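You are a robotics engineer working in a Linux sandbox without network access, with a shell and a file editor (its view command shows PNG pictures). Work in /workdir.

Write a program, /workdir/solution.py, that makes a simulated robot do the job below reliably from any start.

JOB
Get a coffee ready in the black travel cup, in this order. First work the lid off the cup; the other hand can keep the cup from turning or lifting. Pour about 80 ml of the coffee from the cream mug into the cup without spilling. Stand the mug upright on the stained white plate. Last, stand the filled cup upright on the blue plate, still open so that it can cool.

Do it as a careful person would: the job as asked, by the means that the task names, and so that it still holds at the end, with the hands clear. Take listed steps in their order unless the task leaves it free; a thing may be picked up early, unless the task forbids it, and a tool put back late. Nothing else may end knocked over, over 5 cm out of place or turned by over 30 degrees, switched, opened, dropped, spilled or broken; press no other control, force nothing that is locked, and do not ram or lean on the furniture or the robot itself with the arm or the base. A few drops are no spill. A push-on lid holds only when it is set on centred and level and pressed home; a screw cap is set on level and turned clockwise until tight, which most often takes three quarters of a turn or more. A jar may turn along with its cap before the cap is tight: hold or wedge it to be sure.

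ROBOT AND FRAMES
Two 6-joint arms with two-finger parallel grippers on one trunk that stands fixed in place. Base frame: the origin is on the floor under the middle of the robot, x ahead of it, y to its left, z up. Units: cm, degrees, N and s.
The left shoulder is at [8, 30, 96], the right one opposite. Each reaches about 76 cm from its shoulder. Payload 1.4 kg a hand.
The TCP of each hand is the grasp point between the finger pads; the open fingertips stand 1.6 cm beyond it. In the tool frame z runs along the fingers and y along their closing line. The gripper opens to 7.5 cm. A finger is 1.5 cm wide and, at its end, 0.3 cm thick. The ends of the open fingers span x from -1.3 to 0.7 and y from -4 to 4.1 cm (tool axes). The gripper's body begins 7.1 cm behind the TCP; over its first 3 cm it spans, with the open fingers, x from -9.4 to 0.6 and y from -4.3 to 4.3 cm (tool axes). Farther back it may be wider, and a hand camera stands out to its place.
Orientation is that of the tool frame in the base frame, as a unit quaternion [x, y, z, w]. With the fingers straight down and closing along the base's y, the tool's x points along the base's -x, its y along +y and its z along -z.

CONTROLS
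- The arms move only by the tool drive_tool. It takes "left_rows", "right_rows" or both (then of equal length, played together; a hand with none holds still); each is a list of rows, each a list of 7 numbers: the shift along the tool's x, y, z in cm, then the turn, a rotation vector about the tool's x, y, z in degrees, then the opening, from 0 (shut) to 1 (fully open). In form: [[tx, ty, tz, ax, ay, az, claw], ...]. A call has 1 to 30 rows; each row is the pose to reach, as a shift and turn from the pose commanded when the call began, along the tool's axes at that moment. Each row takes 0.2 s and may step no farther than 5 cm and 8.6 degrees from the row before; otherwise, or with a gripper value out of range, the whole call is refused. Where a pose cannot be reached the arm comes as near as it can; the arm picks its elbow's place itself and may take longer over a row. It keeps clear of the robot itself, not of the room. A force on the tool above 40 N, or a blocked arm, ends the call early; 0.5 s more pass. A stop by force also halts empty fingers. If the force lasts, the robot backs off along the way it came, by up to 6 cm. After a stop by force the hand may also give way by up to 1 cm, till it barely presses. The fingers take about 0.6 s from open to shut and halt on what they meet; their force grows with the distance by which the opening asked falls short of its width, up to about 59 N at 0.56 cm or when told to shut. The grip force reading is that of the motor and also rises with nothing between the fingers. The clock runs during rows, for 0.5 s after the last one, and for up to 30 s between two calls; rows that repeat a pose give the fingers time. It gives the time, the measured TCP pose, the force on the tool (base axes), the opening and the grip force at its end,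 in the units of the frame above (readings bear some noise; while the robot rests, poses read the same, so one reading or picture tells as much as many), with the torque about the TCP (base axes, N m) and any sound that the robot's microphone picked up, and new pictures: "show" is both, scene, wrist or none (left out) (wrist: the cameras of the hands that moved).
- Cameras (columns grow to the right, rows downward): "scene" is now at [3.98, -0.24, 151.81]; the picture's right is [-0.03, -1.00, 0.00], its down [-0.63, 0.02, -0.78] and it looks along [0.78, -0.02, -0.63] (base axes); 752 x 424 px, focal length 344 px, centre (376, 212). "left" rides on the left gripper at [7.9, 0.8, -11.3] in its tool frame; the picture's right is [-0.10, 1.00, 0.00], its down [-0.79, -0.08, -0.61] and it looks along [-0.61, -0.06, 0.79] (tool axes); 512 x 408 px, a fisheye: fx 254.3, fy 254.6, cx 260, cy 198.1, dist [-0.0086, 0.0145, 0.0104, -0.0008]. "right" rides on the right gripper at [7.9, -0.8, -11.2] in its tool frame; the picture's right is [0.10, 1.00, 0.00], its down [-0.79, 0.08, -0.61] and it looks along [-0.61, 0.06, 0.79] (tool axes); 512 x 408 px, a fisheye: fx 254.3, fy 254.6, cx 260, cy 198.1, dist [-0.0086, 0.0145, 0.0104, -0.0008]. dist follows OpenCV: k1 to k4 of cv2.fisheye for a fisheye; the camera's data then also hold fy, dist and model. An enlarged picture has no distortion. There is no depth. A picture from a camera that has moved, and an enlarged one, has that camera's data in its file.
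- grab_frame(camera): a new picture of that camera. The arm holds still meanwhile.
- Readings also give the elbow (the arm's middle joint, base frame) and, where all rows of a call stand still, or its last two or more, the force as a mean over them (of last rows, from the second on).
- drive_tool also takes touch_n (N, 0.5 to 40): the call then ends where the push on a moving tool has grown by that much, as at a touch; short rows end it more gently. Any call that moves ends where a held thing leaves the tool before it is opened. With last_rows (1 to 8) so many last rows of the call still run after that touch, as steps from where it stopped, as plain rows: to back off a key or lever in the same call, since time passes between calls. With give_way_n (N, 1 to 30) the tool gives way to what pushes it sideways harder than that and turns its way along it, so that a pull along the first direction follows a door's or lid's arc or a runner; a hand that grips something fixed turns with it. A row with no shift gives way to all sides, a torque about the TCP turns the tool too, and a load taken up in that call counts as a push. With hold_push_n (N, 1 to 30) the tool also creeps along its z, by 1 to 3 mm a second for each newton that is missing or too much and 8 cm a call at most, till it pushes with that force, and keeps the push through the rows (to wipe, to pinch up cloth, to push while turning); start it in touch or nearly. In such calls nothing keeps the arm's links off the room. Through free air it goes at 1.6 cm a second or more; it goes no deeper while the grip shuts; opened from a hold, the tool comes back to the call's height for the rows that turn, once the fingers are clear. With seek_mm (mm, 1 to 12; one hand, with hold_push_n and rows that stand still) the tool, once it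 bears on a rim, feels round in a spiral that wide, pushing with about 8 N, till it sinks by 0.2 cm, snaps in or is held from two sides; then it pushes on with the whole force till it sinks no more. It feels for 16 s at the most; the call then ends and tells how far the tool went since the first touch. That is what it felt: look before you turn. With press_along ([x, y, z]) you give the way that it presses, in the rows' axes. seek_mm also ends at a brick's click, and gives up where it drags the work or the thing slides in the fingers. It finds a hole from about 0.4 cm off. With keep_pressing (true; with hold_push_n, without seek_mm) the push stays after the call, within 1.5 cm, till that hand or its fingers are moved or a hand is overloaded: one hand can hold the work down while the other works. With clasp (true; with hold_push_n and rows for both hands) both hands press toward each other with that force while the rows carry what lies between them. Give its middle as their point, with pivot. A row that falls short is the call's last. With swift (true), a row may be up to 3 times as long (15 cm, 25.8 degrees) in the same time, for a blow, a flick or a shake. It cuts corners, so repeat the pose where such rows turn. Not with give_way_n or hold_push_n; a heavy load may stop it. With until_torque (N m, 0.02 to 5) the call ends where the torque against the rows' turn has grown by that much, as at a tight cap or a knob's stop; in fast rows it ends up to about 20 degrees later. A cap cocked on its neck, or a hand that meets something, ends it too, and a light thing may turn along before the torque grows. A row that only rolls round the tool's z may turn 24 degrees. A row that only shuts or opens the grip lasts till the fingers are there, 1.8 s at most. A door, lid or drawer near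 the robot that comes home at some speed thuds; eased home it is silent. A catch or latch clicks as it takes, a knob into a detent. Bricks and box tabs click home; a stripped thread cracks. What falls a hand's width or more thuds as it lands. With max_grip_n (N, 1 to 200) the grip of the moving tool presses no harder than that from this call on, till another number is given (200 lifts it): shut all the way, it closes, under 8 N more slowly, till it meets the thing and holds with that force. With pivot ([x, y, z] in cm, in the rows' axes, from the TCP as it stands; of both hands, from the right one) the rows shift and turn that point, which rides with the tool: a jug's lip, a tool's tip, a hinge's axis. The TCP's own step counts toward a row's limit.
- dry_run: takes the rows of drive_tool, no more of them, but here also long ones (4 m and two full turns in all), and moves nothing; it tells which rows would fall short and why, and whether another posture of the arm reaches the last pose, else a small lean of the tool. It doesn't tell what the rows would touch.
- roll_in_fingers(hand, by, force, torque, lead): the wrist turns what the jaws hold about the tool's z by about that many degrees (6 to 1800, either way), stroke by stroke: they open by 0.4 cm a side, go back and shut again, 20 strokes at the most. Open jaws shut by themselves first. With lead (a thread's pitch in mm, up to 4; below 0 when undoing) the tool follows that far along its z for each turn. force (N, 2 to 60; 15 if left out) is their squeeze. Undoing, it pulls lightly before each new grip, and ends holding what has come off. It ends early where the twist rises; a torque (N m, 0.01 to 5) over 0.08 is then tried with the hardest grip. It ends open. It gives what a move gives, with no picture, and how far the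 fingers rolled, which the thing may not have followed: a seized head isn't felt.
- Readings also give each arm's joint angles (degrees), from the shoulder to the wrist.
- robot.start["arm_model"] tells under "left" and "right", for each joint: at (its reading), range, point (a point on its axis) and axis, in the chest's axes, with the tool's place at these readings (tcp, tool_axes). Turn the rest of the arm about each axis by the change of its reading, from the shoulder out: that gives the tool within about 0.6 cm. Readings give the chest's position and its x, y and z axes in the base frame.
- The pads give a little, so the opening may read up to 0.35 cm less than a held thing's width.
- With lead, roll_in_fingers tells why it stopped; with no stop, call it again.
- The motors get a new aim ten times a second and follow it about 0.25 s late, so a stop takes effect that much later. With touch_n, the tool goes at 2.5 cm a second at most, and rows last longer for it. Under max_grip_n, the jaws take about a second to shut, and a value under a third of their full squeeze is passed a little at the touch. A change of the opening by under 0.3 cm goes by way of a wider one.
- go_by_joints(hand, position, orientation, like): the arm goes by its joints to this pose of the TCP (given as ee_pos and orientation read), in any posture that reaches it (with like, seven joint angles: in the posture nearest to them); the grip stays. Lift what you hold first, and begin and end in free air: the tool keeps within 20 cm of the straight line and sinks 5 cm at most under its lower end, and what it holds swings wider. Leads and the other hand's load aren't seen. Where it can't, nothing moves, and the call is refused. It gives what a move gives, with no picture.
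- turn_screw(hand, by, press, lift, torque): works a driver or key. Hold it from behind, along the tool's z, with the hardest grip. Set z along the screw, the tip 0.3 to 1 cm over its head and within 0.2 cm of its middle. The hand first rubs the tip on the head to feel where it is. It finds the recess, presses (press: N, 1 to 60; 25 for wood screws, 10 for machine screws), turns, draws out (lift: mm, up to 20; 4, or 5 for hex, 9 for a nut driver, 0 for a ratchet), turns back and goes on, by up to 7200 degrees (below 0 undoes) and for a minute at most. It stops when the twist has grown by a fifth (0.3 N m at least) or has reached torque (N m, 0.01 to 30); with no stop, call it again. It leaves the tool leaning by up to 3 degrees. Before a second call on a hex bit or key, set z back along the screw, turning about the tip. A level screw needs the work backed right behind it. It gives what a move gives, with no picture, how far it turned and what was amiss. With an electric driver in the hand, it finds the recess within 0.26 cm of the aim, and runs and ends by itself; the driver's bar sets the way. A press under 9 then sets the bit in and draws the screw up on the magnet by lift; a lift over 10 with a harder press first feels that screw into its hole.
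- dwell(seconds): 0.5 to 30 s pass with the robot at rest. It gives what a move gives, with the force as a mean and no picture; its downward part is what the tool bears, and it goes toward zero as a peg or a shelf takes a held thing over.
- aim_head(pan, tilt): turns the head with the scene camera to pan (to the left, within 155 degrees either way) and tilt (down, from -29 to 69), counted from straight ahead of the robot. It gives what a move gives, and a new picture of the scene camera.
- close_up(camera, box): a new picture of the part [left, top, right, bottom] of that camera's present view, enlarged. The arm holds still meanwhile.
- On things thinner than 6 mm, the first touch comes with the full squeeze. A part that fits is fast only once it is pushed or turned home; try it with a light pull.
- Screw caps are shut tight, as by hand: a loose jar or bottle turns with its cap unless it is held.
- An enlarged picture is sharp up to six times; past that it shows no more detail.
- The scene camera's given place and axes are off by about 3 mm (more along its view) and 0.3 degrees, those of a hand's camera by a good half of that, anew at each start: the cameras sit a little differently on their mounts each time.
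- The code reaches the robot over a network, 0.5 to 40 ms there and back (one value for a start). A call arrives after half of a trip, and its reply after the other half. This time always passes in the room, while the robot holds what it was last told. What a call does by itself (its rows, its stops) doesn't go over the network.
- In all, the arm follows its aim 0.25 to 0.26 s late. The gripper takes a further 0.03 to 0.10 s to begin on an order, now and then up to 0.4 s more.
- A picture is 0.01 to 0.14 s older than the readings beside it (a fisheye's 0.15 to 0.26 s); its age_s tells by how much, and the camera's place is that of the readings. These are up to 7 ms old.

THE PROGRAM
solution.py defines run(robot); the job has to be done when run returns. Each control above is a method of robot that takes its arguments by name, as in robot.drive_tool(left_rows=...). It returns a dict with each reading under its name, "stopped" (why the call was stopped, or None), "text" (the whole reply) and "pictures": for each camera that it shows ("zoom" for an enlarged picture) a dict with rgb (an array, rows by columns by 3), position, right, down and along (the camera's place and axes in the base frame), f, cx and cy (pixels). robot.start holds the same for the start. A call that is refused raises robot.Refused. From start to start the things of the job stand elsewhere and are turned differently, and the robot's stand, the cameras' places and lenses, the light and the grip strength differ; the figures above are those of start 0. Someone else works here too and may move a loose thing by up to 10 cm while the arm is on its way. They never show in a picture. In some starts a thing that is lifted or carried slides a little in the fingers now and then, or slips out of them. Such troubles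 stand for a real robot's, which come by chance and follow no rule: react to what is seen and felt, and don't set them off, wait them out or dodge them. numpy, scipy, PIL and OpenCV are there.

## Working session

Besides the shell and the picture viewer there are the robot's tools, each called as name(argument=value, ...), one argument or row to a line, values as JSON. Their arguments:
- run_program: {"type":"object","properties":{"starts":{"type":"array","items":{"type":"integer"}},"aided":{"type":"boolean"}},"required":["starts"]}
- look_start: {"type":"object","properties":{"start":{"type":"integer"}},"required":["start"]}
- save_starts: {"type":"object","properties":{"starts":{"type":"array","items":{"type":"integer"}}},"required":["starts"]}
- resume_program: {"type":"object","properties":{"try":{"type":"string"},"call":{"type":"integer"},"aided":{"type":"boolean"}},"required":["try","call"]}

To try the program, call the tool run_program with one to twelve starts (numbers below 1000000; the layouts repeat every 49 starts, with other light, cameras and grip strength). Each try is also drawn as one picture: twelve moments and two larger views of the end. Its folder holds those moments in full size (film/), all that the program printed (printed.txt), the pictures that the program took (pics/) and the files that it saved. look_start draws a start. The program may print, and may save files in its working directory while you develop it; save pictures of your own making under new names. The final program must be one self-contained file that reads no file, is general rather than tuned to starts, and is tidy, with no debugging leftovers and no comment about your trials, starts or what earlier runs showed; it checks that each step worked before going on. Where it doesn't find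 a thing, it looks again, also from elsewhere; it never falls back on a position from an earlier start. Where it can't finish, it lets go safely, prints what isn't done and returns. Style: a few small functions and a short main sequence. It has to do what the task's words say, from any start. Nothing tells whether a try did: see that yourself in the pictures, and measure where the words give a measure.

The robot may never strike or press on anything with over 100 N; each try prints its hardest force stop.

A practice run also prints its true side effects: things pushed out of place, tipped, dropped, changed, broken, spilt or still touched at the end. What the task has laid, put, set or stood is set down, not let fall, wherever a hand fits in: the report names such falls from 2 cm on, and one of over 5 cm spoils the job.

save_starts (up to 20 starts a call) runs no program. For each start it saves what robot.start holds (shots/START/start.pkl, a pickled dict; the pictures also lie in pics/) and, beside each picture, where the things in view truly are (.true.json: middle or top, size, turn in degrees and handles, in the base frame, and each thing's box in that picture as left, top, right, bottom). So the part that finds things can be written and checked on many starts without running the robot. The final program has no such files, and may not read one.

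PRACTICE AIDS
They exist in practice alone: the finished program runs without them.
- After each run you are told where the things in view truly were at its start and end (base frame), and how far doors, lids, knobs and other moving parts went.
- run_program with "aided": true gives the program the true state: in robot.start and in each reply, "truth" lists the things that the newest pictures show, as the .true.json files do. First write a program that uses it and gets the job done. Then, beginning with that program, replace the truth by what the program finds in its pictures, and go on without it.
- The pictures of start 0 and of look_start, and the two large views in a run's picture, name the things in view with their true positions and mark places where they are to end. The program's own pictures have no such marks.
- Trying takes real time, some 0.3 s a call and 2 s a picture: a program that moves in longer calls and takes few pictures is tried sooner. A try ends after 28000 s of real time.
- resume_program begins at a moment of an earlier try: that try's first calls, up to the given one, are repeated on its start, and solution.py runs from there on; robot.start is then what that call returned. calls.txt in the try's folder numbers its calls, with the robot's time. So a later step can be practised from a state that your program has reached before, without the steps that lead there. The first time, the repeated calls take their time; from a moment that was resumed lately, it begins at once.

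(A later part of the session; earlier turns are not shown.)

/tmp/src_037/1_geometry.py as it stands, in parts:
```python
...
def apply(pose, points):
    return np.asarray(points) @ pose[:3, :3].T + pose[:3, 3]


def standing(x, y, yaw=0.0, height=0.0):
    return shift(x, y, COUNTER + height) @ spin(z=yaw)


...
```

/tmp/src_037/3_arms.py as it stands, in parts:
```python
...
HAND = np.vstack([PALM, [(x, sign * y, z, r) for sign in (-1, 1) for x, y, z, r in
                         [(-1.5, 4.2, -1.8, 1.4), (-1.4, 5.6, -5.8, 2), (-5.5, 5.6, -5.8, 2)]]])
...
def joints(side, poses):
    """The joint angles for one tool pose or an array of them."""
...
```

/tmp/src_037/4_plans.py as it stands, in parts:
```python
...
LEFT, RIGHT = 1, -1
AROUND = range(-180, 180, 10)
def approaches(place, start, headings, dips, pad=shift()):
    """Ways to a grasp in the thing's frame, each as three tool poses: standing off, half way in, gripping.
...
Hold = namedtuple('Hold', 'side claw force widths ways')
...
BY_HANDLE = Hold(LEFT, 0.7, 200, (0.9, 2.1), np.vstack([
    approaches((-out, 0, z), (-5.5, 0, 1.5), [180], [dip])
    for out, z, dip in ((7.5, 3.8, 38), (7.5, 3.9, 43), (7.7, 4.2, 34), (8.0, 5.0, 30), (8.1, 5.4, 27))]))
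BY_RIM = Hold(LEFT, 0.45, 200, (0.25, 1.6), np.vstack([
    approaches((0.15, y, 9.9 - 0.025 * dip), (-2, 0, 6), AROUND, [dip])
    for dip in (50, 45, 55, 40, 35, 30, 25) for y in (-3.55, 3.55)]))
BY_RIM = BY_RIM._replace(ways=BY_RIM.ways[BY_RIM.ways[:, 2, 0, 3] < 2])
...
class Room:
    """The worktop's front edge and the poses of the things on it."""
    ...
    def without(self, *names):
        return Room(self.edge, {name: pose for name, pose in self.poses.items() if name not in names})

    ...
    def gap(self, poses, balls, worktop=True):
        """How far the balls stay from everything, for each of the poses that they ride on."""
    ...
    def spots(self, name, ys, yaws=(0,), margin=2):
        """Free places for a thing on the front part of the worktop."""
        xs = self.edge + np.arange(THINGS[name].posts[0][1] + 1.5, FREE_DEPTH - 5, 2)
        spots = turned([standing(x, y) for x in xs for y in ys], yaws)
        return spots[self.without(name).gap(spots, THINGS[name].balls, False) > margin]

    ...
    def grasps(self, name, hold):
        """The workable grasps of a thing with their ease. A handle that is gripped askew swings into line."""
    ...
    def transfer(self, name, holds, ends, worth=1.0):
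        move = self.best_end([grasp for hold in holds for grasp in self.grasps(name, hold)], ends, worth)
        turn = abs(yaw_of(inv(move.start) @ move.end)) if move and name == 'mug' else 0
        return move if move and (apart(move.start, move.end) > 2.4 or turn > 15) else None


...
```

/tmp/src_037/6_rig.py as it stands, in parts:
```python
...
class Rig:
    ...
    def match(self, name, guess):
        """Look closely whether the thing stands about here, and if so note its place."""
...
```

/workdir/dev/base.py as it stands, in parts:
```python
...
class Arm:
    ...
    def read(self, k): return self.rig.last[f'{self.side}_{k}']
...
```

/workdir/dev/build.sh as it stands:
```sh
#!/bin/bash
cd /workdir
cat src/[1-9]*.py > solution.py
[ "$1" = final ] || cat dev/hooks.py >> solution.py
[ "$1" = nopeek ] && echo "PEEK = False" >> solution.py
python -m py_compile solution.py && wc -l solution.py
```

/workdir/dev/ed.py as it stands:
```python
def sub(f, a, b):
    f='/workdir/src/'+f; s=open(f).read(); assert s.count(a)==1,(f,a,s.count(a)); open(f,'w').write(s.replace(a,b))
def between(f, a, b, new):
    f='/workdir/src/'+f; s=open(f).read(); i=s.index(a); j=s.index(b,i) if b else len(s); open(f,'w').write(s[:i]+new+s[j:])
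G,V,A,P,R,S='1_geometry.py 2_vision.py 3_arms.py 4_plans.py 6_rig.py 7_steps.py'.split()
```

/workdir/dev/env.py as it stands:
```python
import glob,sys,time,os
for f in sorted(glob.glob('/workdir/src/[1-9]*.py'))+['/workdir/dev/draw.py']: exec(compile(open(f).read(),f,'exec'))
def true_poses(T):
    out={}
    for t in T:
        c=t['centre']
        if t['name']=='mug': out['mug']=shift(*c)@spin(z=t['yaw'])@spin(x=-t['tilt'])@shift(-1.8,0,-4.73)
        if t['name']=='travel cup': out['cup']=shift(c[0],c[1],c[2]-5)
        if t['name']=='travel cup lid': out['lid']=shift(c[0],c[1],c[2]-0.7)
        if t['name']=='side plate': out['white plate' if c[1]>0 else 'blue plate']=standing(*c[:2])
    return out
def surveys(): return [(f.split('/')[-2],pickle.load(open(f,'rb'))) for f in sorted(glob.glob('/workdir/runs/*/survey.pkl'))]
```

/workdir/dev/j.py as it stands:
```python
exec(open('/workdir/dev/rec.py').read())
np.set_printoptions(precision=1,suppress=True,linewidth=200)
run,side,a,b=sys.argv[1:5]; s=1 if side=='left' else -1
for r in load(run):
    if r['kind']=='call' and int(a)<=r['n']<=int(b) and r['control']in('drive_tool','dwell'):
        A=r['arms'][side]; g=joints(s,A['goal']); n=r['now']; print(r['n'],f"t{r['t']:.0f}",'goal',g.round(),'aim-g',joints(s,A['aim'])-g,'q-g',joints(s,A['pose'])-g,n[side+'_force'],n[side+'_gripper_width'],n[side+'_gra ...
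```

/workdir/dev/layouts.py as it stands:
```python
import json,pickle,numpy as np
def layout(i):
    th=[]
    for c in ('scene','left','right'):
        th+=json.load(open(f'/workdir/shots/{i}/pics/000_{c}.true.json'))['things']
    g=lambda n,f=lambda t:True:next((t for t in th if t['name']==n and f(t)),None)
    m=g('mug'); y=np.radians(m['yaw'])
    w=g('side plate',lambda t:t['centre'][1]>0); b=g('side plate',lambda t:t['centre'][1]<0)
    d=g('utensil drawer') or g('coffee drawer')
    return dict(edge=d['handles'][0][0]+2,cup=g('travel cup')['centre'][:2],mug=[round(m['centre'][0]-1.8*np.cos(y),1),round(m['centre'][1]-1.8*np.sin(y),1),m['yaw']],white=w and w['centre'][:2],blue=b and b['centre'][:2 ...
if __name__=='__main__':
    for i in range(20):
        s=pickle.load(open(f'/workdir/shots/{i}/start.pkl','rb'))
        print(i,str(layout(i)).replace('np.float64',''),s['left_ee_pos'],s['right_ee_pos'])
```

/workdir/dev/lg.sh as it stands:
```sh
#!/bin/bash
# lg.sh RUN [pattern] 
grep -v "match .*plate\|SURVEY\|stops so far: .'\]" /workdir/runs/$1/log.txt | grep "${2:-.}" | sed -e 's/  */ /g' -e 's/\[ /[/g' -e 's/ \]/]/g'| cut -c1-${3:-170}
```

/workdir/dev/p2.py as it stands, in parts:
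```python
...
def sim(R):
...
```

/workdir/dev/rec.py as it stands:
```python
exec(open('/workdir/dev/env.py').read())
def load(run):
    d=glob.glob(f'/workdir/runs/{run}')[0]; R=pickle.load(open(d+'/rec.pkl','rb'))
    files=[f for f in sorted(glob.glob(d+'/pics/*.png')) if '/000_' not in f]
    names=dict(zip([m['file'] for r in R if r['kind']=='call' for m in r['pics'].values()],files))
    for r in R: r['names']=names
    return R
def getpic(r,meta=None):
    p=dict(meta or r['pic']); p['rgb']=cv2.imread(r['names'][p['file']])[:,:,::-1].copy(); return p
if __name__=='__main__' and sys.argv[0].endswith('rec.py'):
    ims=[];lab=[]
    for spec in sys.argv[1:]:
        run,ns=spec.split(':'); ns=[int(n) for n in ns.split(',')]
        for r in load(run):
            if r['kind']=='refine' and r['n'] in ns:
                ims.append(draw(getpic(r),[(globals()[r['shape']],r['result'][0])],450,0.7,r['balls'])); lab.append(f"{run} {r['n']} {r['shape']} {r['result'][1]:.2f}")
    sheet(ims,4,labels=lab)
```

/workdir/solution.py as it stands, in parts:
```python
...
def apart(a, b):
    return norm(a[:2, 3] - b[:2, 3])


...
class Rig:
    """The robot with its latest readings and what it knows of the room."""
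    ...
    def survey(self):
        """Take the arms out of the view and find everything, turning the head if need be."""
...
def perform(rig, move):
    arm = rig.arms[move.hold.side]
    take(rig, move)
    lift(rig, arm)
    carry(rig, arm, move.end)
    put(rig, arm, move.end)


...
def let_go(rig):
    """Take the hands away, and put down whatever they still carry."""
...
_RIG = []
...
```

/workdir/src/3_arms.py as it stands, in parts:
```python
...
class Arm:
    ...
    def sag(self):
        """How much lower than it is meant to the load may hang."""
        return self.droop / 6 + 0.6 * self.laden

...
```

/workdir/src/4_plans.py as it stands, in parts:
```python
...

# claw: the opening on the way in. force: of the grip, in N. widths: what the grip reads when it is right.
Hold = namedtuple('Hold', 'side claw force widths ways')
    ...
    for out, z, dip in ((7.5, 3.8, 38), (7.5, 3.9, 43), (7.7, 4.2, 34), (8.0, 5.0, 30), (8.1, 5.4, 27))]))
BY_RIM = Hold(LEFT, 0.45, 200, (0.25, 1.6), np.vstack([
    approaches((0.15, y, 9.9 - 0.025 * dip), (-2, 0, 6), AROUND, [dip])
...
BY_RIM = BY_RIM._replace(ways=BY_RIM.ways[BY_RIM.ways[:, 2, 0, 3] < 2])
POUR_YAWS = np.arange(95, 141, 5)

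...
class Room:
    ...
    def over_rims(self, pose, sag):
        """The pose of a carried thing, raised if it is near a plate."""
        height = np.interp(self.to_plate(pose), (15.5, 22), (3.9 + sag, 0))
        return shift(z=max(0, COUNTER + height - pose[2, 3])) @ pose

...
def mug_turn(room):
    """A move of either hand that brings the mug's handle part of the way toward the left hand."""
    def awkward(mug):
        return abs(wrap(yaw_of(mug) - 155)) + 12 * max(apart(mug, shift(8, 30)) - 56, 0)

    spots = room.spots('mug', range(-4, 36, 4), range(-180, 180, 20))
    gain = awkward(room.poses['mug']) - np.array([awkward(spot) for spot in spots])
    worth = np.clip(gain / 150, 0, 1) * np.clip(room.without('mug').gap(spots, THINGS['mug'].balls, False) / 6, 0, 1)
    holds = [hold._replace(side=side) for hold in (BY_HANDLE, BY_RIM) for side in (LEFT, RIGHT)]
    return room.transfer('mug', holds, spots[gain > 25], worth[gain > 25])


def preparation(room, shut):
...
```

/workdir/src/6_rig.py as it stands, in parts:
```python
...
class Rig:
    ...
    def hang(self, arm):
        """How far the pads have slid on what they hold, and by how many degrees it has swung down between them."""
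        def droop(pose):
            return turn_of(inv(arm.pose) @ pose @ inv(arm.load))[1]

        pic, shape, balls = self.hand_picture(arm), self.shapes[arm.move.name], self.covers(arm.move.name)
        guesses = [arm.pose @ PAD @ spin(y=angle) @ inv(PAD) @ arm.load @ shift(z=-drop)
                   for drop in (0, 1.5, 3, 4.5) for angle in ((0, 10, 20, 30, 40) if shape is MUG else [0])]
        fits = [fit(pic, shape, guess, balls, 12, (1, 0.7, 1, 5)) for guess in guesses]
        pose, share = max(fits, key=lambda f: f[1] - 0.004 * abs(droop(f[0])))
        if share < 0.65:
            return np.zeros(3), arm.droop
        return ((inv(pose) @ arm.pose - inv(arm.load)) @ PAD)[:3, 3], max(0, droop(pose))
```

```bash
cd /workdir && grep -H "hang.* cup " runs/037_*/log.txt | sed -e 's/runs.037_start//; s/.log.txt//; s/  */ /g; s/read ([^,]*,[^,]*,/z /; s/;.*yaw 0//; s/hang//; s/cup//; s/tilt/t/; s/foot/f/' | cut -c1-75 | paste - - - ; dev/lg.sh 037_start20 'note\|gauge\|stroke' 130;  dev/lg.sh 037_start21 'note\|gauge\|stroke' 130; dev/lg.sh 037_start114 'SETB\|gauge\|stroke\|hang.*mug' 130
```

```text
0:[56]  [-0.1 0.1 -0.2] 0  0.92 z 2.3 t 1 f 2.0	0:[59]  [-0.1 0. -0.2] 0  0.91 z 2.3 t 1 f 2.1	0:[218]  [ 0.3 -0.1 -0.1] 0  0.81 z 2.2 t 1 f 1.9
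0:[221]  [ 0.3 -0.2 2.3] 1.1  0.79 z 3.4 t 1 f 0.9	0:[223]  [-0. 0. -0.] 1.1  0.78 z 1.1 t 1 f 1.0	0:[257]  [ 0. -0. -0.1] 0  0.76 z 2.6 t 0 f 2.4
0:[260]  [ 0. 0. -0.1] 0  0.79 z 4.1 t 0 f 3.9	0:[264]  [ 0. -0. -0.1] 0  0.8 z 4.5 t 2 f 4.1	1:[56]  [-0.5 0.1 0.3] 0  0.94 z 1.6 t 1 f 1.5
1:[59]  [-0.5 0.1 0.3] 0  0.96 z 1.9 t 2 f 1.8	1:[223]  [-0.1 0.1 0.3] 0  0.79 z 2.3 t 0 f 1.9	1:[226]  [-0.1 0.1 0.2] 0  0.74 z 4.1 t 2 f 3.0
1:[230]  [-0.2 0.1 0.3] 0  0.77 z 4.0 t 5 f 2.3	1:[263]  [-0.1 0.4 0.2] 0  0.79 z 3.1 t 1 f 2.8	1:[267]  [-0.1 0.5 0.2] 0  0.79 z 4.1 t 1 f 3.5
114:[27]  [0.1 0. 0.1] 0  0.8 z 2.1 t 1 f 1.9	114:[32]  [0. 0. 0.1] 0  0.85 z 2.0 t 1 f 1.6	114:[226]  [ 0.2 -0.1 0.3] 0  0.8 z 2.5 t 1 f 2.3
114:[229]  [ 0.2 -0. 0.3] 0  0.74 z 3.4 t 1 f 3.6	114:[233]  [ 0.2 -0.1 0.3] 0  0.79 z 4.1 t 2 f 4.4	18:[187]  [ 0. -0. -0.] 0  0.82 z 2.2 t 0 f 2.1
18:[190]  [-0. -0. -0.1] 0  0.81 z 3.9 t 1 f 3.8	18:[194]  [-0. 0. -0.] 0  0.81 z 4.4 t 0 f 4.3	20:[55]  [-0. 0.1 0.1] 0  0.96 z 2.3 t 1 f 2.3
20:[58]  [-0. 0.1 0.1] 0  0.96 z 2.4 t 1 f 2.3	20:[211]  [-0. 0. -0.1] 0  0.84 z 2.5 t 0 f 2.7	20:[214]  [-0.1 0.1 -0.1] 0  0.8 z 4.5 t 2 f 4.7
20:[218]  [-0.1 0.1 -0.1] 0  0.82 z 4.4 t 2 f 4.6	21:[87]  [ 0.1 -0. -0. ] 0  0.81 z 2.0 t 1 f 1.8	21:[90]  [ 0.1 -0. 0. ] 0  0.85 z 2.0 t 0 f 1.9
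21:[249]  [-0. 0.1 0.1] 0  0.86 z 2.9 t 0 f 2.7	21:[252]  [-0.5 0.3 3.2] 0  0.72 z 3.8 t 5 f -0.2	21:[254]  [ 0. -0. 0.] 0  0.72 z 0.6 t 5 f -0.2
21:[285]  [-0.1 0.2 0. ] 0  0.73 z 2.6 t 0 f 2.4	21:[288]  [-0.2 0.2 3.2] 0  0.78 z 3.7 t 5 f -0.2	21:[290]  [ 0. 0. -0.] 0  0.78 z 0.5 t 5 f -0.2
21:[319]  [ 0. -0.1 -0.1] 0  0.68 z 2.5 t 0 f 2.3	21:[322]  [ 0. -0.1 -0.1] 0  0.69 z 3.8 t 0 f 3.6	21:[326]  [ 0. -0.1 -0.1] 0  0.72 z 4.0 t 1 f 3.6
25:[55]  [ 0.1 -0.1 0. ] 0  0.82 z 2.5 t 0 f 2.4	25:[60]  [ 0.1 -0. 0. ] 0  0.82 z 2.4 t 0 f 2.3	25:[212]  [ 0.1 -0. 0. ] 0  0.79 z 2.3 t 0 f 2.2
25:[215]  [ 0.1 -0.1 0. ] 0  0.75 z 3.9 t 1 f 3.8	25:[219]  [ 0.1 -0.1 0.1] 0  0.78 z 4.0 t 1 f 3.9	3:[54]  [ 0. -0.1 0.1] 0  0.88 z 2.4 t 0 f 2.1
3:[57]  [ 0. -0.1 0.1] 0  0.84 z 2.5 t 1 f 2.4	3:[246]  [ 0. -0.1 -0.4] 0  0.7 z 2.1 t 1 f 2.2	3:[249]  [0. 0. 0.] 0  0.63 z 3.8 t 1 f 3.9
3:[253]  [0. 0. 0.] 0  0.59 z 4.0 t 2 f 3.8	61:[223]  [ 0.1 0.1 -0.1] 0  0.79 z 2.0 t 1 f 2.0	61:[226]  [ 0.1 0.1 -0.1] 0  0.8 z 3.6 t 1 f 3.6
61:[230]  [ 0.1 0.1 -0.1] 0  0.79 z 4.4 t 1 f 4.5		
[100] note ['heard: pop']
[150] gauge ml 79.3 tilt 38 31.0 lip d [-1.16 0.88 -0.14] turn [7. 2.4 -0.] true tilt 29
[151] note ['stopped in row 11 (left hand): the arm was blocked; the commanded pose is now the measured one']
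[154] gauge ml 115.3 tilt 43 40.9 lip d [-0.06 -0.2 -0.86] turn [2.3 0.1 -0.] true tilt 42
[155] note ['stopped in row 11 (left hand): the arm was blocked; the commanded pose is now the measured one']
[158] gauge ml 121.8 tilt 47 46.9 lip d [-0.17 -0.03 -0.4] turn [0. -0.1 0.] true tilt 48
[159] note ['stopped in row 11 (left hand): the arm was blocked; the commanded pose is now the measured one']
[162] gauge ml 123.1 tilt 47 47.0 lip d [0.11 -0. -0.16] turn [-0.2 0.2 0.] true tilt 48
[163] stroke [52. 121.8 80.] peak 82.0
[167] gauge ml 36.3 tilt 59 59.9 lip d [-0.87 0.03 -0.17] turn [-0.9 -1.2 0.] true tilt 60
[170] gauge ml 35.4 tilt 59 59.6 lip d [0.02 -0. 0.04] turn [-0.6 0.1 0.] true tilt 59
[133] note ['heard: pop']
[186] gauge ml 109.1 tilt 38 39.6 lip d [0.42 -0.16 -1.51] turn [-1. -7.4 0.] true tilt 40
[189] gauge ml 116.9 tilt 48 47.3 lip d [-0.16 -0.06 -0.19] turn [0.7 -1.5 -0.] true tilt 46
[190] note ['stopped in row 6 (left hand): the arm was blocked; the commanded pose is now the measured one']
[193] gauge ml 123.3 tilt 45 44.1 lip d [0.81 -0. -0.6] turn [0.7 0.8 -0.] true tilt 44
[196] gauge ml 121.7 tilt 52 51.8 lip d [-0.12 0.02 -0.65] turn [0.3 -1.3 -0.] true tilt 52
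[199] gauge ml 122.6 tilt 52 51.8 lip d [0.27 0.04 -0.33] turn [0.2 0. -0.] true tilt 52
[200] stroke [52. 122.2 80.] peak 82.0
[204] gauge ml 42.9 tilt 59 60.1 lip d [-0.5 0.21 -0.34] turn [-1.1 -1.3 0.] true tilt 59
[207] gauge ml 40.3 tilt 59 59.6 lip d [0.13 -0.16 -0.16] turn [-0.6 -0.1 0.] true tilt 58
[118] hang [-0.2 0.1 0.5] 0 mug 0.99 read (48.7,3.2,2.6;174) true [48.7 2.9 93.6] yaw 178.0 tilt 0 foot 2.1
[123] hang [-0.3 0. 0.5] 0 mug 0.99 read (49.9,-0.8,2.8;137) true [49.1 -0.6 93.2] yaw 141.0 tilt 3 foot 1.4
[126] SETBACK in gauge the coffee in the mug is not in sight shares [0.25, 0.26]
[130] hang [-0.8 -0.1 3.6] 23.1 mug 0.99 read (51.6,-1.8,7.4;137) true [49.1 -0.7 92.9] yaw 140.0 tilt 21 foot -0.5
[159] hang [-0.2 0.1 0.1] 1.3 mug 0.99 read (48.8,-0.9,2.6;150) true [48.7 -0.9 93.9] yaw 155.0 tilt 0 foot 2.4
[164] hang [-0.2 0.1 0.2] 0.5 mug 0.99 read (49.6,-0.8,2.6;137) true [49.3 -0.8 93.7] yaw 141.0 tilt 2 foot 2.0
[167] gauge ml 93.4 tilt 38 34.7 lip d [-0.99 0.32 -1.09] turn [3.3 0.2 0.] true tilt 34
[170] gauge ml 121.7 tilt 48 47.3 lip d [-0.34 -0.03 -0.43] turn [0.7 -1.2 0.] true tilt 48
[173] gauge ml 122.2 tilt 52 51.3 lip d [-0.36 -0.07 -0.22] turn [0.7 0.3 -0.] true tilt 52
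[176] gauge ml 124.6 tilt 52 52.6 lip d [-0.02 -0.07 0.01] turn [-0.6 0.4 -0.] true tilt 53
[177] stroke [52. 122.2 80.] peak 82.0
[181] gauge ml 41.1 tilt 59 60.3 lip d [-0. -0.09 -0.54] turn [-1.2 -2.7 -0.] true tilt 59
[184] gauge ml 43.8 tilt 59 58.9 lip d [0.42 -0.25 -0.28] turn [0.1 0.7 -0.] true tilt 58
[188] hang [-0.2 -0.2 -0.] 8.8 mug 0.99 read (49.5,-0.6,3.0;137) true [49.2 -0.9 93.7] yaw 139.0 tilt 8 foot 1.5
[191] hang [-0.1 -0.1 0.] 8.6 mug 0.96 read (48.2,15.3,5.6;143) true [47.9 14.7 96.5] yaw 146.0 tilt 7 foot 4.2
[195] hang [-0.2 -0.1 0.1] 7.7 mug 0.99 read (46.4,31.3,5.6;150) true [46.1 30.2 96.7] yaw 152.0 tilt 8 foot 4.3
```

```bash
cd /workdir && dev/lg.sh 037_start1 . 150 | sed -n '/^\[20[0-9]\] TAKE/,/^\[25/p' | head -30; python dev/j.py 037_start1 right 220 234 | cut -c1-150; grep -h "hang" runs/0{28,29,32,34,37}_*/log.txt | grep -v " cup " | sed -e 's/ mug / /' | awk -F'] ' '{split($3,a," "); print a[2]}' | sort -n | head -20 | tr '\n' ' '
```

```text
[205] TAKE cup BY_TOP -1 h-40/d40 (48.8,-11.1,0.0;0) > (47.4,-42.4,0.7;0) q [36. 32. 72. 60. -48. 68.]
[208] confirm ('cup', 'mug') [0.93, 0.65] [0.63, 0.0]
[211] sight right cup 1.0 d [-0.46 1.46 0.8] turn [4.6 -2.2 -0.] cam [-0.14] true [48.9 -11.5 91.4] yaw 0 tilt 0 foot 0.0
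[216] sight right cup 1.0 d [0.22 -0.33 0.2] turn [-0.3 -0.4 -0.1] cam [-0.11] true [48.9 -11.5 91.4] yaw 0 tilt 0 foot 0.0
[220] taken w 6.11 off [-0.25 0.02 -0.21] trim [-0. -0.2 -0.3 0.5 0.1 0.2] q3 74.0
[223] hang [-0.1 0.1 0.3] 0 cup 0.79 read (49.1,-11.0,2.3;-0) true [49.2 -11.3 93.3] yaw 0 tilt 0 foot 1.9
[226] hang [-0.1 0.1 0.2] 0 cup 0.74 read (48.4,-27.0,4.1;-0) true [48.2 -26.4 94.5] yaw 0 tilt 2 foot 3.0
[226] confirm ('blue plate',) [0.16] [0.74]
[228] confirm ('blue plate',) [0.89] [0.14]
[228] carried right cup w 6.05 goal (47.4,-42.4,3.9;-0) read (47.7,-42.6,4.0;0) 
[230] hang [-0.2 0.1 0.3] 0 cup 0.77 read (47.7,-42.6,4.0;0) true [47.6 -40.9 94.1] yaw 0 tilt 5 foot 2.3
[232] release right cup w 6.08 goal (47.4,-42.4,-0.1;-0) read (48.9,-42.9,2.1;0) 
[243] match cup NO (47.4,-42.4,0.7;0) [0.98, 0.06] 
[244] match cup (47.5,-39.2,0.7;0) [0.06, 0.66] err [-0. 0.7 0.1] 0 tilt 0
[245] match mug (51.0,33.4,0.7;148) [0.67] err [0.3 0.2 0.] -3 tilt 0
[246] match lid (44.6,0.3,0.0;0) [0.93] 
[246] TAKE cup BY_TOP -1 h-70/d40 (47.5,-39.2,0.7;0) > (47.4,-42.4,0.7;0) q [0. 18. 91. 49. -46. 61.]
[250] confirm ('cup', 'mug') [0.71, 0.66] [0.38, 0.0]
220 t359 goal [ 36.  29.  74.  57. -46.  70.] aim-g [-0.1  0.3 -0.8  0.9 -0.3  0.5] q-g [-0.   0.1 -1.   1.1 -0.   0.3] [-1.7, -0.9, 0.5] 6.11 37.0
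221 t360 goal [ 36.  30.  68.  63. -46.  70.] aim-g [-0.1  0.  -1.  -0.2 -1.4  0.4] q-g [-0.1  0.1 -0.  -0.5 -0.1  0.2] [-1.1, 0.3, -2.9] 6.11 36.6
222 t362 goal [ 36.  30.  68.  63. -46.  70.] aim-g [-0.1  0.  -1.  -0.2 -1.4  0.4] q-g [-0.1  0.1 -0.1 -0.4 -0.1  0.3] [-2.6, -2.4, -3.8] 6.11 37.4
224 t364 goal [ 16.   7.  97.  40. -37.  46.] aim-g [-0.2 -1.2 -0.5 -0.9 -0.2 -0.3] q-g [-0.4 -0.3  0.  -0.7  0.2 -0.5] [7.1, 4.1, 1.4] 6.11 36.8
225 t366 goal [ 16.   7.  97.  40. -37.  46.] aim-g [-0.2 -1.2 -0.5 -0.9 -0.2 -0.3] q-g [-0.5 -0.2 -0.1 -0.6  0.2 -0.5] [4.1, 3.0, 0.3] 6.11 37.2
227 t368 goal [-10.   2. 104.  27. -19.  24.] aim-g [-0.2  0.1 -0.6 -2.1  0.1 -0.3] q-g [-0.2  0.2 -0.  -0.9  0.4 -0.6] [-5.6, 3.0, -3.8] 6.05 33.6
229 t370 goal [-10.   2. 104.  27. -19.  24.] aim-g [-0.2  0.1 -0.6 -2.1  0.1 -0.3] q-g [-0.2  0.2 -0.  -0.9  0.4 -0.5] [-4.2, 1.3, -2.7] 6.08 33.3
231 t372 goal [-10.   2. 111.  20. -19.  24.] aim-g [-0.2  0.1 -0.  -2.1  0.1 -0.3] q-g [-0.2 -0.1 -1.2 -2.   0.1 -0.6] [-2.0, 0.6, 3.2] 6.08 33.3
232 t373 goal [-10.   3. 113.  18. -19.  24.] aim-g [-0.2  0.5  0.5 -0.4  0.3 -0.3] q-g [-0.1 -0.6 -1.8 -1.6 -0.1 -0.6] [0.3, -0.3, 5.7] 6.08 33.3
233 t375 goal [-10.   3. 113.  18. -19.  24.] aim-g [-0.2  0.5  0.5 -0.4  0.3 -0.3] q-g [-0.1 -0.6 -1.8 -1.6 -0.1 -0.6] [-0.3, 0.3, 6.0] 6.08 33.3
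234 t376 goal [-10.   2. 111.  17. -19.  23.] aim-g [-0.2 -0.6 -0.4 -0.4 -0.1 -0.3] q-g [ 0.1 -0.1 -0.2  0.  -0.3 -0.3] [-3.1, 0.0, -3.0] 6.08 32.9
0.42 0.45 0.71 0.74 0.78 0.78 0.78 0.81 0.81 0.83 0.83 0.84 0.84 0.84 0.86 0.86 0.87 0.88 0.88 0.88 
```

```bash
cd /workdir && cat > /tmp/rim.py <<'E'
import re,glob
out=[]
for f in sorted(glob.glob('/workdir/runs/0[23][245789]_*/log.txt')):
    if f[14:17] not in('028','029','032','034','037'): continue
    for part in open(f).read().split(' TAKE ')[1:]:
        m=re.match(r'mug BY_RIM (\S+) h(\S+)/d(\d+) \((\d+)',part)
        if m:
            w=re.search(r'taken w (\S+)',part); s=re.search(r'(SETBACK in [^\n]{0,50}|stopped in row[^;]*)',part)
            out.append((int(m[3]),f[14:17]+'/'+f[23:-8],'x'+m[4],w and w[1],s[1][-32:] if s else ''))
print(' | '.join(' '.join(map(str,o)) for o in sorted(out)))
E
python /tmp/rim.py; tail -12 dev/p2.py
```

```text
    rng=np.random.default_rng(int(sys.argv[1])); N=int(sys.argv[2]); bad=0
    for k in range(N):
        for _ in range(10000):
            U=rng.uniform; e=rng.choice([31.8,36.8,46.8,51.8],p=[.15,.4,.25,.2]); dy=rng.choice([21.5,26.5,31.5,31.5,36.5])
            R=Room(e,{'cup':standing(e+U(3.7,28.4),dy+U(-40,-23)),'mug':standing(e+U(4,27),dy+U(-29,-12),U(-180,180)),'white plate':standing(e+U(9,16),dy+U(0,13)),'blue plate':standing(e+U(8,24),dy+U(-66,-49))})
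            if norm(apply(R.poses['mug'],[7.2,0,0])[:2]-[8,30])>66 or any(norm(R.poses[n][:2,3]-[8,-30])>66 for n in ('cup','blue plate')): continue
            n=rng.choice(list(R.poses)); a=U(0,6.3); d=U(0,float(sys.argv[3]))
            R.poses[n]=shift(d*np.cos(a),d*np.sin(a))@R.poses[n]
            if R.poses[n][0,3]>R.edge+THINGS[n].posts[0][1]*0.8 and all(apart(q,p)>THINGS[n].posts[0][1]+THINGS[o].posts[0][1]+5 for o,p in R.poses.items() for n,q in R.poses.items() if o!=n): break
        ok,out=sim(R); bad+=not ok
        if not ok: print(k%20,R.edge,*[o[0]+xy(p) for o,p in R.poses.items()],*out)
    print('bad',bad,'of',N)Traceback (most recent call last):
  File "/tmp/rim.py", line 10, in <module>
    print(' | '.join(' '.join(map(str,o)) for o in sorted(out)))
                                                   ~~~~~~^^^^^
TypeError: '<' not supported between instances of 'str' and 'NoneType'
```

```bash
cd /workdir && sed -i 's/w and w\[1\]/str(w and w[1])/' /tmp/rim.py && python /tmp/rim.py; cat > /tmp/far.py <<'E'
src=open('/workdir/dev/p2.py').read().split('if len(sys.argv)==1')[0]; exec(src)
for x,y in ((70,18),(73,18),(76,18),(70,5),(73,5),(76,5)):
    row=''
    for yaw in range(0,360,20):
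        R=Room(46.8,{'cup':standing(57,-5),'mug':standing(x,y,yaw),'white plate':standing(58,39),'blue plate':standing(64,-33)})
        if norm(apply(R.poses['mug'],[7.2,0,0])[:2]-[8,30])>68: row+='   -'; continue
        ok,out=sim(R); row+=f'{yaw:4d}' if not ok else '   .'
    print(x,y,row,flush=True)
E
timeout 550 python /tmp/far.py
```

```text
25 028/11 x41 0.78  | 25 028/12 x66 0.61  | 25 028/4 x49 0.77  | 25 029/49 x55 0.83 d): the held thing left the tool | 25 029/59 x58 0.86  | 25 032/60 x41 0.8  | 25 032/61 x66 0.78  | 25 032/64 x42 0.75  | 25 032/67 x54 0.87  | 25 032/67 x54 None  no longer where it was shares [ | 25 032/67 x54 None  no longer where it was shares [ | 25 034/20 x41 0.91  | 25 034/20 x41 None ot where the hand expects it sha | 25 034/21 x50 0.5  | 25 034/22 x58 0.76  | 25 034/23 x62 0.69  | 25 034/28 x51 0.63  | 25 034/29 x53 0.68  | 25 037/0 x56 0.79  | 25 037/18 x53 0.65  | 25 037/20 x41 0.97  | 25 037/21 x50 0.76  | 25 037/61 x66 0.81  | 30 028/11 x41 None  no longer where it was shares [ | 30 028/15 x40 0.73  | 30 029/17 x43 0.69  | 30 029/18 x53 0.74  | 30 029/19 x47 0.76  | 30 029/49 x55 0.87  | 30 034/27 x56 0.8  | 35 029/59 x57 0.64  | 35 032/53 x49 0.67  | 35 032/53 x49 None  no longer where it was shares [ | 35 032/53 x49 None  no longer where it was shares [ | 35 032/60 x41 None  no longer where it was shares [ | 35 032/66 x42 0.76 d): the held thing left the tool | 35 034/26 x44 0.67 d): the held thing left the tool | 35 034/26 x45 0.67  | 35 034/26 x58 0.79  | 40 028/1 x52 0.81  | 40 029/54 x57 0.65 d): the held thing left the tool | 40 032/53 x49 None  no longer where it was shares [ | 40 034/25 x47 0.71  | 40 034/27 x53 0.87  | 40 037/1 x52 0.71  | 40 037/25 x47 0.76  | 45 028/3 x50 0.7  | 45 028/9 x41 0.73  | 45 029/9 x41 0.75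  | 45 032/50 x51 0.71  | 45 032/52 x49 0.76  | 45 034/25 x49 0.71  | 45 034/25 x51 0.68  | 45 037/3 x50 0.65  | 50 028/2 x36 0.69  | 50 028/6 x46 0.64  | 50 029/13 x49 0.66  | 50 032/51 x37 0.73  | 50 032/55 x46 0.68  | 50 032/55 x48 0.73  | 50 032/55 x50 None  no longer where it was shares [ | 50 032/58 x40 0.67  | 50 032/58 x40 None  no longer where it was shares [ | 50 032/58 x40 None  no longer where it was shares [ | 50 032/58 x40 None  no longer where it was shares [ | 50 032/62 x50 0.7  | 50 034/21 x45 0.67  | 50 037/21 x46 0.7 
70 18    -   -   .   .   .   .   .   .   .   .   .   .   .   .   .   -   -   -
73 18    -   -   -   -   .   .   .   .   .   .   .   .   .   .   -   -   -   -
76 18    -   -   -   -   - 100 120 140   .   .   . 220 240   -   -   -   -   -
70 5    -   -   -   -   .   .   .   .   .   .   .   .   .   -   -   -   -   -
73 5    -   -   -   -   - 100   .   .   .   .   . 220   -   -   -   -   -   -
76 5    -   -   -   -   -   - 120   .   .   . 200   -   -   -   -   -   -   -
```

```bash
cd /workdir && cat > /tmp/e.py <<'E'
exec(open('dev/ed.py').read())
sub(P,"(3.9 + sag, 0)","(4.1 + sag, 0)")
sub(A,"0.6 * self.laden","0.5 * self.laden")
sub(R,"share < 0.65","share < 0.55")
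between(P,"BY_RIM = Hold","POUR_YAWS =",'''BY_RIM = Hold(LEFT, 0.45, 200, (0.25, 1.6), pinches((-2, 0, 6), (50, 45, 55, 40, 35, 30, 25)))
BY_FAR_RIM = BY_RIM._replace(ways=pinches((-4, 0, 4.5), (21, 17)))
''')
sub(P,'''# claw: the opening''','''def pinches(start, dips):
    """Approaches to the mug's rim, clear of its handle."""
    ways = np.vstack([approaches((0.15, y, min(9.9 - 0.025 * dip, 9.3)), start, AROUND, [dip])
                      for dip in dips for y in (-3.55, 3.55)])
    return ways[ways[:, 2, 0, 3] < 2]


# claw: the opening''')
sub(P,'''    holds = [hold._replace(side=side) for hold in (BY_HANDLE, BY_RIM) for side in (LEFT, RIGHT)]
    return room.transfer('mug', holds, spots[gain > 25], worth[gain > 25])
''','''    holds = [hold._replace(side=side) for hold in (BY_HANDLE, BY_RIM) for side in (LEFT, RIGHT)]
    ends = spots[gain > 25], worth[gain > 25]
    return room.transfer('mug', holds, *ends) or room.transfer('mug', [BY_FAR_RIM], *ends)
''')
E
python /tmp/e.py; cat dev/env.py | head -5; dev/build.sh nopeek; sed -i 's/((70,18),(73,18),(76,18),(70,5),(73,5),(76,5))/((76,18),(73,5),(76,5))/; s/ok,out=sim(R); /ok,out=sim(R); ("d21" in str(out) or "d17" in str(out)) and print(*out[:3]); /' /tmp/far.py; timeout 550 python /tmp/far.py
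```

```text
import glob,sys,time,os
for f in sorted(glob.glob('/workdir/src/[1-9]*.py'))+['/workdir/dev/draw.py']: exec(compile(open(f).read(),f,'exec'))
def true_poses(T):
    out={}
    for t in T:
1407 solution.py
mug(76,18,100)>(52,12,100)h-20/d17 cup(57,-5,0)>(52,-8,0)h0/d40 open0.8 h90/d46 h-65/d25 lid(52,56,170)t16
mug(76,18,120)>(52,12,120)h-20/d17 cup(57,-5,0)>(52,-9,0)h0/d40 open0.7 h88/d46 h-65/d25 lid(52,56,170)t16
mug(76,18,140)>(52,12,140)h-20/d17 cup(57,-5,0)>(52,-9,0)h0/d40 open0.8 h90/d46 h-65/d25 lid(52,56,170)t16
mug(76,18,-140)>(52,12,-140)h-0/d17 cup(57,-5,0)>(52,-10,0)h0/d40 open0.4 h88/d42 h-60/d35 lid(52,56,170)t16
mug(76,18,-120)>(52,12,-120)h-0/d17 mugL(52,12,-120)>(54,20,-175)h20/d45 cup(57,-5,0)>(52,-9,0)h0/d40
76 18    -   -   -   -   -   .   .   .   .   .   .   .   .   -   -   -   -   -
mug(73,5,100)>(52,12,100)h-30/d17 cup(57,-5,0)>(52,-9,0)h0/d40 open0.7 h88/d46 h-65/d15 lid(52,56,150)t16
mug(73,5,-160)>(52,12,-160)h-10/d17 cup(57,-5,0)>(52,-10,0)h0/d40 open0.5 h90/d46 h-60/d30 lid(52,56,170)t16
mug(73,5,-140)>(52,12,-140)h-10/d17 cup(57,-5,0)>(52,-10,0)h0/d40 open0.5 h90/d46 h-60/d25 lid(52,56,170)t16
73 5    -   -   -   -   -   .   .   .   .   .   .   .   -   -   -   -   -   -
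76 5    -   -   -   -   -   - 120   .   .   . 200   -   -   -   -   -   -   -
```

```bash
cd /workdir && python - <<'E'
import sys; sys.path.insert(0,'/workdir/dev')
from layouts import layout
print([(i,round(layout(i)['mug'][0])) for i in range(20) if layout(i)['mug'][0]>60])
E
dev/build.sh nopeek; cat >> solution.py <<'E'
def _run(robot):
    rig = Rig(robot); _RIG[:] = [rig]
    rig.survey(); room = rig.room
    spots = room.spots('mug', range(-4, 36, 4), range(-180, 180, 20))
    spots = spots[np.array([apart(s, room.poses['mug']) > 7 for s in spots])]
    move = room.transfer('mug', [BY_FAR_RIM], spots, np.clip((75 - spots[:, 0, 3]) / 300, 0, 1))
    print('move', move is not None)
    if move:
        try: perform(rig, move)
        except Setback as s: print(s); let_go(rig)
        rig.survey()
E
```

```text
[(7, 73), (12, 67), (14, 75)]
1407 solution.py
```

run_program(
  starts=[7,14,56,63,12,23],
  aided=true,
)

```text
start 7: the program ran to its end; ended at 29 s after 11 calls; force stops 0; side effects: none; picture: runs/038_start7/film.png
truly, at the start (base frame, cm): travel cup middle [50.5, -16.4, 96.4], turned -21.0 degrees; mug middle [70.9, 1.5, 96.1], turned -168.0 degrees; side plate middle [56.2, 28.8, 92.4], turned -75.0 degrees; side plate middle [69.6, -27.6, 92.4], turned -174.0 degrees; travel cup lid middle [50.5, -16.4, 101.0], turned -21.0 degrees; coffee drawer middle [67.6, -43.5, 75.9], slid to 0.0 (shut 0.0, open 38.0); utensil drawer middle [67.6, 21.5, 75.9], slid to 0.0 (shut 0.0, open 38.0)
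truly, at the end (base frame, cm): travel cup middle [50.5, -16.4, 96.4], turned -21.0 degrees; mug middle [70.9, 1.5, 96.1], turned -168.0 degrees; side plate middle [56.2, 28.8, 92.4], turned -75.0 degrees; side plate middle [69.6, -27.6, 92.4], turned -174.0 degrees; travel cup lid middle [50.5, -16.4, 101.0], turned -21.0 degrees
truly, parts that move: coffee drawer slides from 0 (shut) to 380 (open) mm: 0 at the start, 0 to 0 on the way, 0 at the end; utensil drawer slides from 0 (shut) to 380 (open) mm: 0 at the start, 0 to 0 on the way, 0 at the end
move False

start 14: the program ran to its end; ended at 31 s after 11 calls; force stops 0; side effects: none; picture: runs/038_start14/film.png
truly, at the start (base frame, cm): travel cup middle [60.1, -8.9, 96.4], turned 143.0 degrees; mug middle [73.3, 7.8, 96.1], turned 159.0 degrees; side plate middle [62.0, 30.9, 92.4], turned -65.0 degrees; side plate middle [65.2, -37.1, 92.4], turned 68.0 degrees; travel cup lid middle [60.1, -8.9, 101.0], turned 143.0 degrees; utensil drawer middle [72.6, 26.5, 75.9], slid to 0.0 (shut 0.0, open 38.0); coffee drawer middle [72.6, -38.5, 75.9], slid to 0.0 (shut 0.0, open 38.0); coffee pod middle [81.5, 35.5, 93.6], turned -90.0 degrees
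truly, at the end (base frame, cm): travel cup middle [60.1, -8.9, 96.4], turned 143.0 degrees; mug middle [73.3, 7.8, 96.1], turned 159.0 degrees; side plate middle [62.0, 30.9, 92.4], turned -65.0 degrees; side plate middle [65.2, -37.1, 92.4], turned 68.0 degrees
truly, parts that move: utensil drawer slides from 0 (shut) to 380 (open) mm: 0 at the start, 0 to 0 on the way, 0 at the end; coffee drawer slides from 0 (shut) to 380 (open) mm: 0 at the start, 0 to 0 on the way, 0 at the end
move False

start 56: the program ran to its end; ended at 95 s after 50 calls; force stops 0; side effects: none; picture: runs/038_start56/film.png
truly, at the start (base frame, cm): travel cup middle [50.5, -16.4, 96.4], turned -21.0 degrees; mug middle [70.9, 1.5, 96.1], turned -168.0 degrees; side plate middle [56.2, 28.8, 92.4], turned -75.0 degrees; side plate middle [69.6, -27.6, 92.4], turned -174.0 degrees; travel cup lid middle [50.5, -16.4, 101.0], turned -21.0 degrees; coffee drawer middle [67.6, -43.5, 75.9], slid to 0.0 (shut 0.0, open 38.0); utensil drawer middle [67.6, 21.5, 75.9], slid to 0.0 (shut 0.0, open 38.0)
truly, at the end (base frame, cm): travel cup middle [50.5, -16.4, 96.4], turned -21.0 degrees; mug middle [51.9, -4.7, 96.1], turned -167.0 degrees; side plate middle [56.2, 28.8, 92.4], turned -75.0 degrees; side plate middle [69.6, -27.6, 92.4], turned -174.0 degrees; travel cup lid middle [50.5, -16.4, 101.0], turned -21.0 degrees
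truly, parts that move: coffee drawer slides from 0 (shut) to 380 (open) mm: 0 at the start, 0 to 0 on the way, 0 at the end; utensil drawer slides from 0 (shut) to 380 (open) mm: 0 at the start, 0 to 0 on the way, 0 at the end
move True

start 63: the program ran to its end; ended at 104 s after 60 calls; force stops 0; side effects: none; picture: runs/038_start63/film.png
truly, at the start (base frame, cm): travel cup middle [60.1, -8.9, 96.4], turned 143.0 degrees; mug middle [73.3, 7.8, 96.1], turned 159.0 degrees; side plate middle [62.0, 30.9, 92.4], turned -65.0 degrees; side plate middle [65.2, -37.1, 92.4], turned 68.0 degrees; travel cup lid middle [60.1, -8.9, 101.0], turned 143.0 degrees; utensil drawer middle [72.6, 26.5, 75.9], slid to 0.0 (shut 0.0, open 38.0); coffee drawer middle [72.6, -38.5, 75.9], slid to 0.0 (shut 0.0, open 38.0); coffee pod middle [81.5, 35.5, 93.6], turned -90.0 degrees
truly, at the end (base frame, cm): travel cup middle [60.1, -8.9, 96.4], turned 143.0 degrees; mug middle [57.3, 1.6, 96.1], turned -179.0 degrees; side plate middle [62.0, 30.9, 92.4], turned -65.0 degrees; side plate middle [65.2, -37.1, 92.4], turned 68.0 degrees
truly, parts that move: utensil drawer slides from 0 (shut) to 380 (open) mm: 0 at the start, 0 to 0 on the way, 0 at the end; coffee drawer slides from 0 (shut) to 380 (open) mm: 0 at the start, 0 to 0 on the way, 0 at the end
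move True

start 12: the program ran to its end; ended at 80 s after 43 calls; force stops 0; side effects: none; picture: runs/038_start12/film.png
truly, at the start (base frame, cm): travel cup middle [51.0, 2.2, 96.4], turned 46.0 degrees; mug middle [67.5, 14.0, 96.1], turned 65.0 degrees; side plate middle [58.0, 39.1, 92.4], turned -9.0 degrees; side plate middle [62.3, -19.9, 92.4], turned -84.0 degrees; coffee drawer middle [67.6, -33.5, 75.9], slid to 0.0 (shut 0.0, open 38.0); travel cup lid middle [51.0, 2.2, 101.0], turned 46.0 degrees; utensil drawer middle [67.6, 31.5, 75.9], slid to 0.0 (shut 0.0, open 38.0)
truly, at the end (base frame, cm): travel cup middle [51.0, 2.2, 96.4], turned 46.0 degrees; mug middle [55.0, 14.5, 96.1], turned 44.0 degrees; side plate middle [58.0, 39.1, 92.4], turned -9.0 degrees; side plate middle [62.3, -19.9, 92.4], turned -84.0 degrees
truly, parts that move: coffee drawer slides from 0 (shut) to 380 (open) mm: 0 at the start, 0 to 0 on the way, 0 at the end; utensil drawer slides from 0 (shut) to 380 (open) mm: 0 at the start, 0 to 0 on the way, 0 at the end
move True

start 23: the program ran to its end; ended at 78 s after 45 calls; force stops 0; side effects: none; picture: runs/038_start23/film.png
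truly, at the start (base frame, cm): travel cup middle [63.3, -18.1, 96.4], turned 143.0 degrees; mug middle [61.2, 1.5, 96.1], turned -174.0 degrees; side plate middle [52.1, 19.7, 92.4], turned -177.0 degrees; side plate middle [61.9, -38.9, 92.4], turned -15.0 degrees; utensil drawer middle [57.6, 16.5, 75.9], slid to 0.0 (shut 0.0, open 38.0); coffee drawer middle [57.6, -48.5, 75.9], slid to 0.0 (shut 0.0, open 38.0); coffee pod middle [66.5, 25.5, 93.6], turned -90.0 degrees; travel cup lid middle [63.3, -18.1, 101.0], turned 143.0 degrees; pod jar middle [69.0, 44.0, 97.5], turned -28.0 degrees; food can middle [73.0, 34.0, 96.8], turned -90.0 degrees; pod jar lid middle [69.0, 44.0, 102.8], turned -28.0 degrees; coffee pod middle [74.0, 25.5, 93.6], turned -50.0 degrees; can lid middle [73.0, 34.0, 102.4], turned -90.0 degrees
truly, at the end (base frame, cm): travel cup middle [63.3, -18.1, 96.4], turned 143.0 degrees; mug middle [41.5, -3.5, 96.1], turned 167.0 degrees; side plate middle [52.1, 19.7, 92.4], turned -177.0 degrees; side plate middle [61.9, -38.9, 92.4], turned -15.0 degrees; pod jar lid middle [69.0, 44.0, 102.8], turned -28.0 degrees
truly, parts that move: utensil drawer slides from 0 (shut) to 380 (open) mm: 0 at the start, 0 to 0 on the way, 0 at the end; coffee drawer slides from 0 (shut) to 380 (open) mm: 0 at the start, 0 to 0 on the way, 0 at the end
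move True
```

```bash
cd /workdir; for s in 56 63 12 23; do dev/lg.sh 038_start$s 'TAKE\|taken\|carried\|release\|match mug' 130; done; cat > /tmp/t.py <<'E'
exec(open('/workdir/dev/env.py').read())
np.set_printoptions(precision=2,suppress=True,linewidth=200)
R=Room(46.8,{'cup':standing(50.5,-16.4),'mug':standing(72.7,1.9,-168),'white plate':standing(56,29),'blue plate':standing(69.6,-27.6)})
g=R.grasps('mug',BY_FAR_RIM); print(len(g),max(e for e,m in g))
for e,m in sorted(g,key=lambda x:-x[0])[:3]: print(e,joints(1,m.way)[:,2],R.without('mug').gap(m.way,HAND))
E
python /tmp/t.py
```

```text
[11] match mug (72.7,1.9,0.0;-166) [0.77] err [0. 0. 0.] 2 tilt 0
[11] TAKE mug BY_FAR_RIM 1 h-6/d17 (72.7,1.9,0.0;-166) > (52.0,-4.0,0.0;-160) q [-24. 64. 30. 14. 16. -5.]
[31] taken w 0.78 off [0.03 0.13 -0.76] trim [0.4 1.6 0. 2.5 -0. -0.4] q3 30.0
[36] carried left mug w 0.64 goal (52.0,-4.0,2.3;-160) read (51.9,-4.4,2.5;-161) 
[38] release left mug w 0.63 goal (52.0,-4.0,-0.8;-160) read (52.3,-4.5,0.7;-161) 
[50] match mug (53.4,-4.3,0.0;-166) [0.87] err [-0.2 0. 0.] 1 tilt 0
[11] match mug (74.5,7.0,0.0;159) [0.69] err [-0.5 -0.1 0.] -0 tilt 0
[11] TAKE mug BY_FAR_RIM 1 h-31/d17 (74.5,7.0,0.0;159) > (57.0,4.0,0.0;160) q [-19. 63. 33. 12. -12. 4.]
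[40] taken w 0.58 off [0.54 -0.24 -1.92] trim [0.1 3.9 -6.3 6.7 -0. -0.3] q3 30.0
[45] carried left mug w 0.43 goal (57.0,4.0,2.3;160) read (56.4,3.9,1.5;159) 
[47] release left mug w 0.44 goal (57.0,4.0,-0.8;160) read (56.9,3.1,0.6;159) 
[59] match mug NO (57.0,4.0,0.0;160) [0.24] 
[60] match mug (59.4,1.5,0.0;-180) [0.62] err [0.3 -0.2 0.] -1 tilt 0
[11] match mug (66.7,12.4,0.0;64) [0.87] err [-0.1 0. 0.] -1 tilt 0
[11] TAKE mug BY_FAR_RIM 1 h-56/d21 (66.7,12.4,0.0;64) > (52.2,16.0,0.0;60) q [-9. 40. 68. 11. -42. 20.]
[24] taken w 0.9 off [0.03 0.07 0.12] trim [0.2 0.2 0.1 0.2 0.3 0.2] q3 63.0
[28] carried left mug w 0.65 goal (52.2,16.0,2.3;60) read (52.0,15.7,2.2;59) 
[30] release left mug w 0.65 goal (52.2,16.0,-0.8;60) read (52.6,15.5,0.4;59) 
[42] match mug NO (52.2,16.0,0.0;60) [0.17] 
[43] match mug (54.0,13.3,0.0;45) [0.73] err [0.3 0.1 0.] 1 tilt 0
[11] match mug (62.5,1.6,0.0;-174) [0.76] err [-0.5 -0.1 0.] -0 tilt 0
[11] TAKE mug BY_FAR_RIM 1 h-24/d21 (62.5,1.6,0.0;-174) > (41.5,-4.0,0.0;-180) q [-31. 37. 75. -1. 7. -3.]
[29] taken w 0.55 off [-0.21 -0.03 -0.1] trim [-0. 0.3 -0.9 0.5 -0.2 -0.1] q3 74.0
[31] carried left mug w 0.55 goal (41.5,-4.0,2.3;-180) read (41.3,-3.9,1.8;-180) 
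[33] release left mug w 0.55 goal (41.5,-4.0,-0.8;-180) read (41.6,-4.5,0.2;180) 
[45] match mug (42.6,-4.0,0.0;166) [0.9] err [-0.6 -0.1 0.] -1 tilt 0
1 0.000526905555604344
0.000526905555604344 [49.56 42.49 30.78] [7.38 5.13 2.88]
```

```bash
cd /workdir && dev/build.sh nopeek && rm -rf /tmp/src_039 && cp -r src /tmp/src_039
```

```text
1407 solution.py
```

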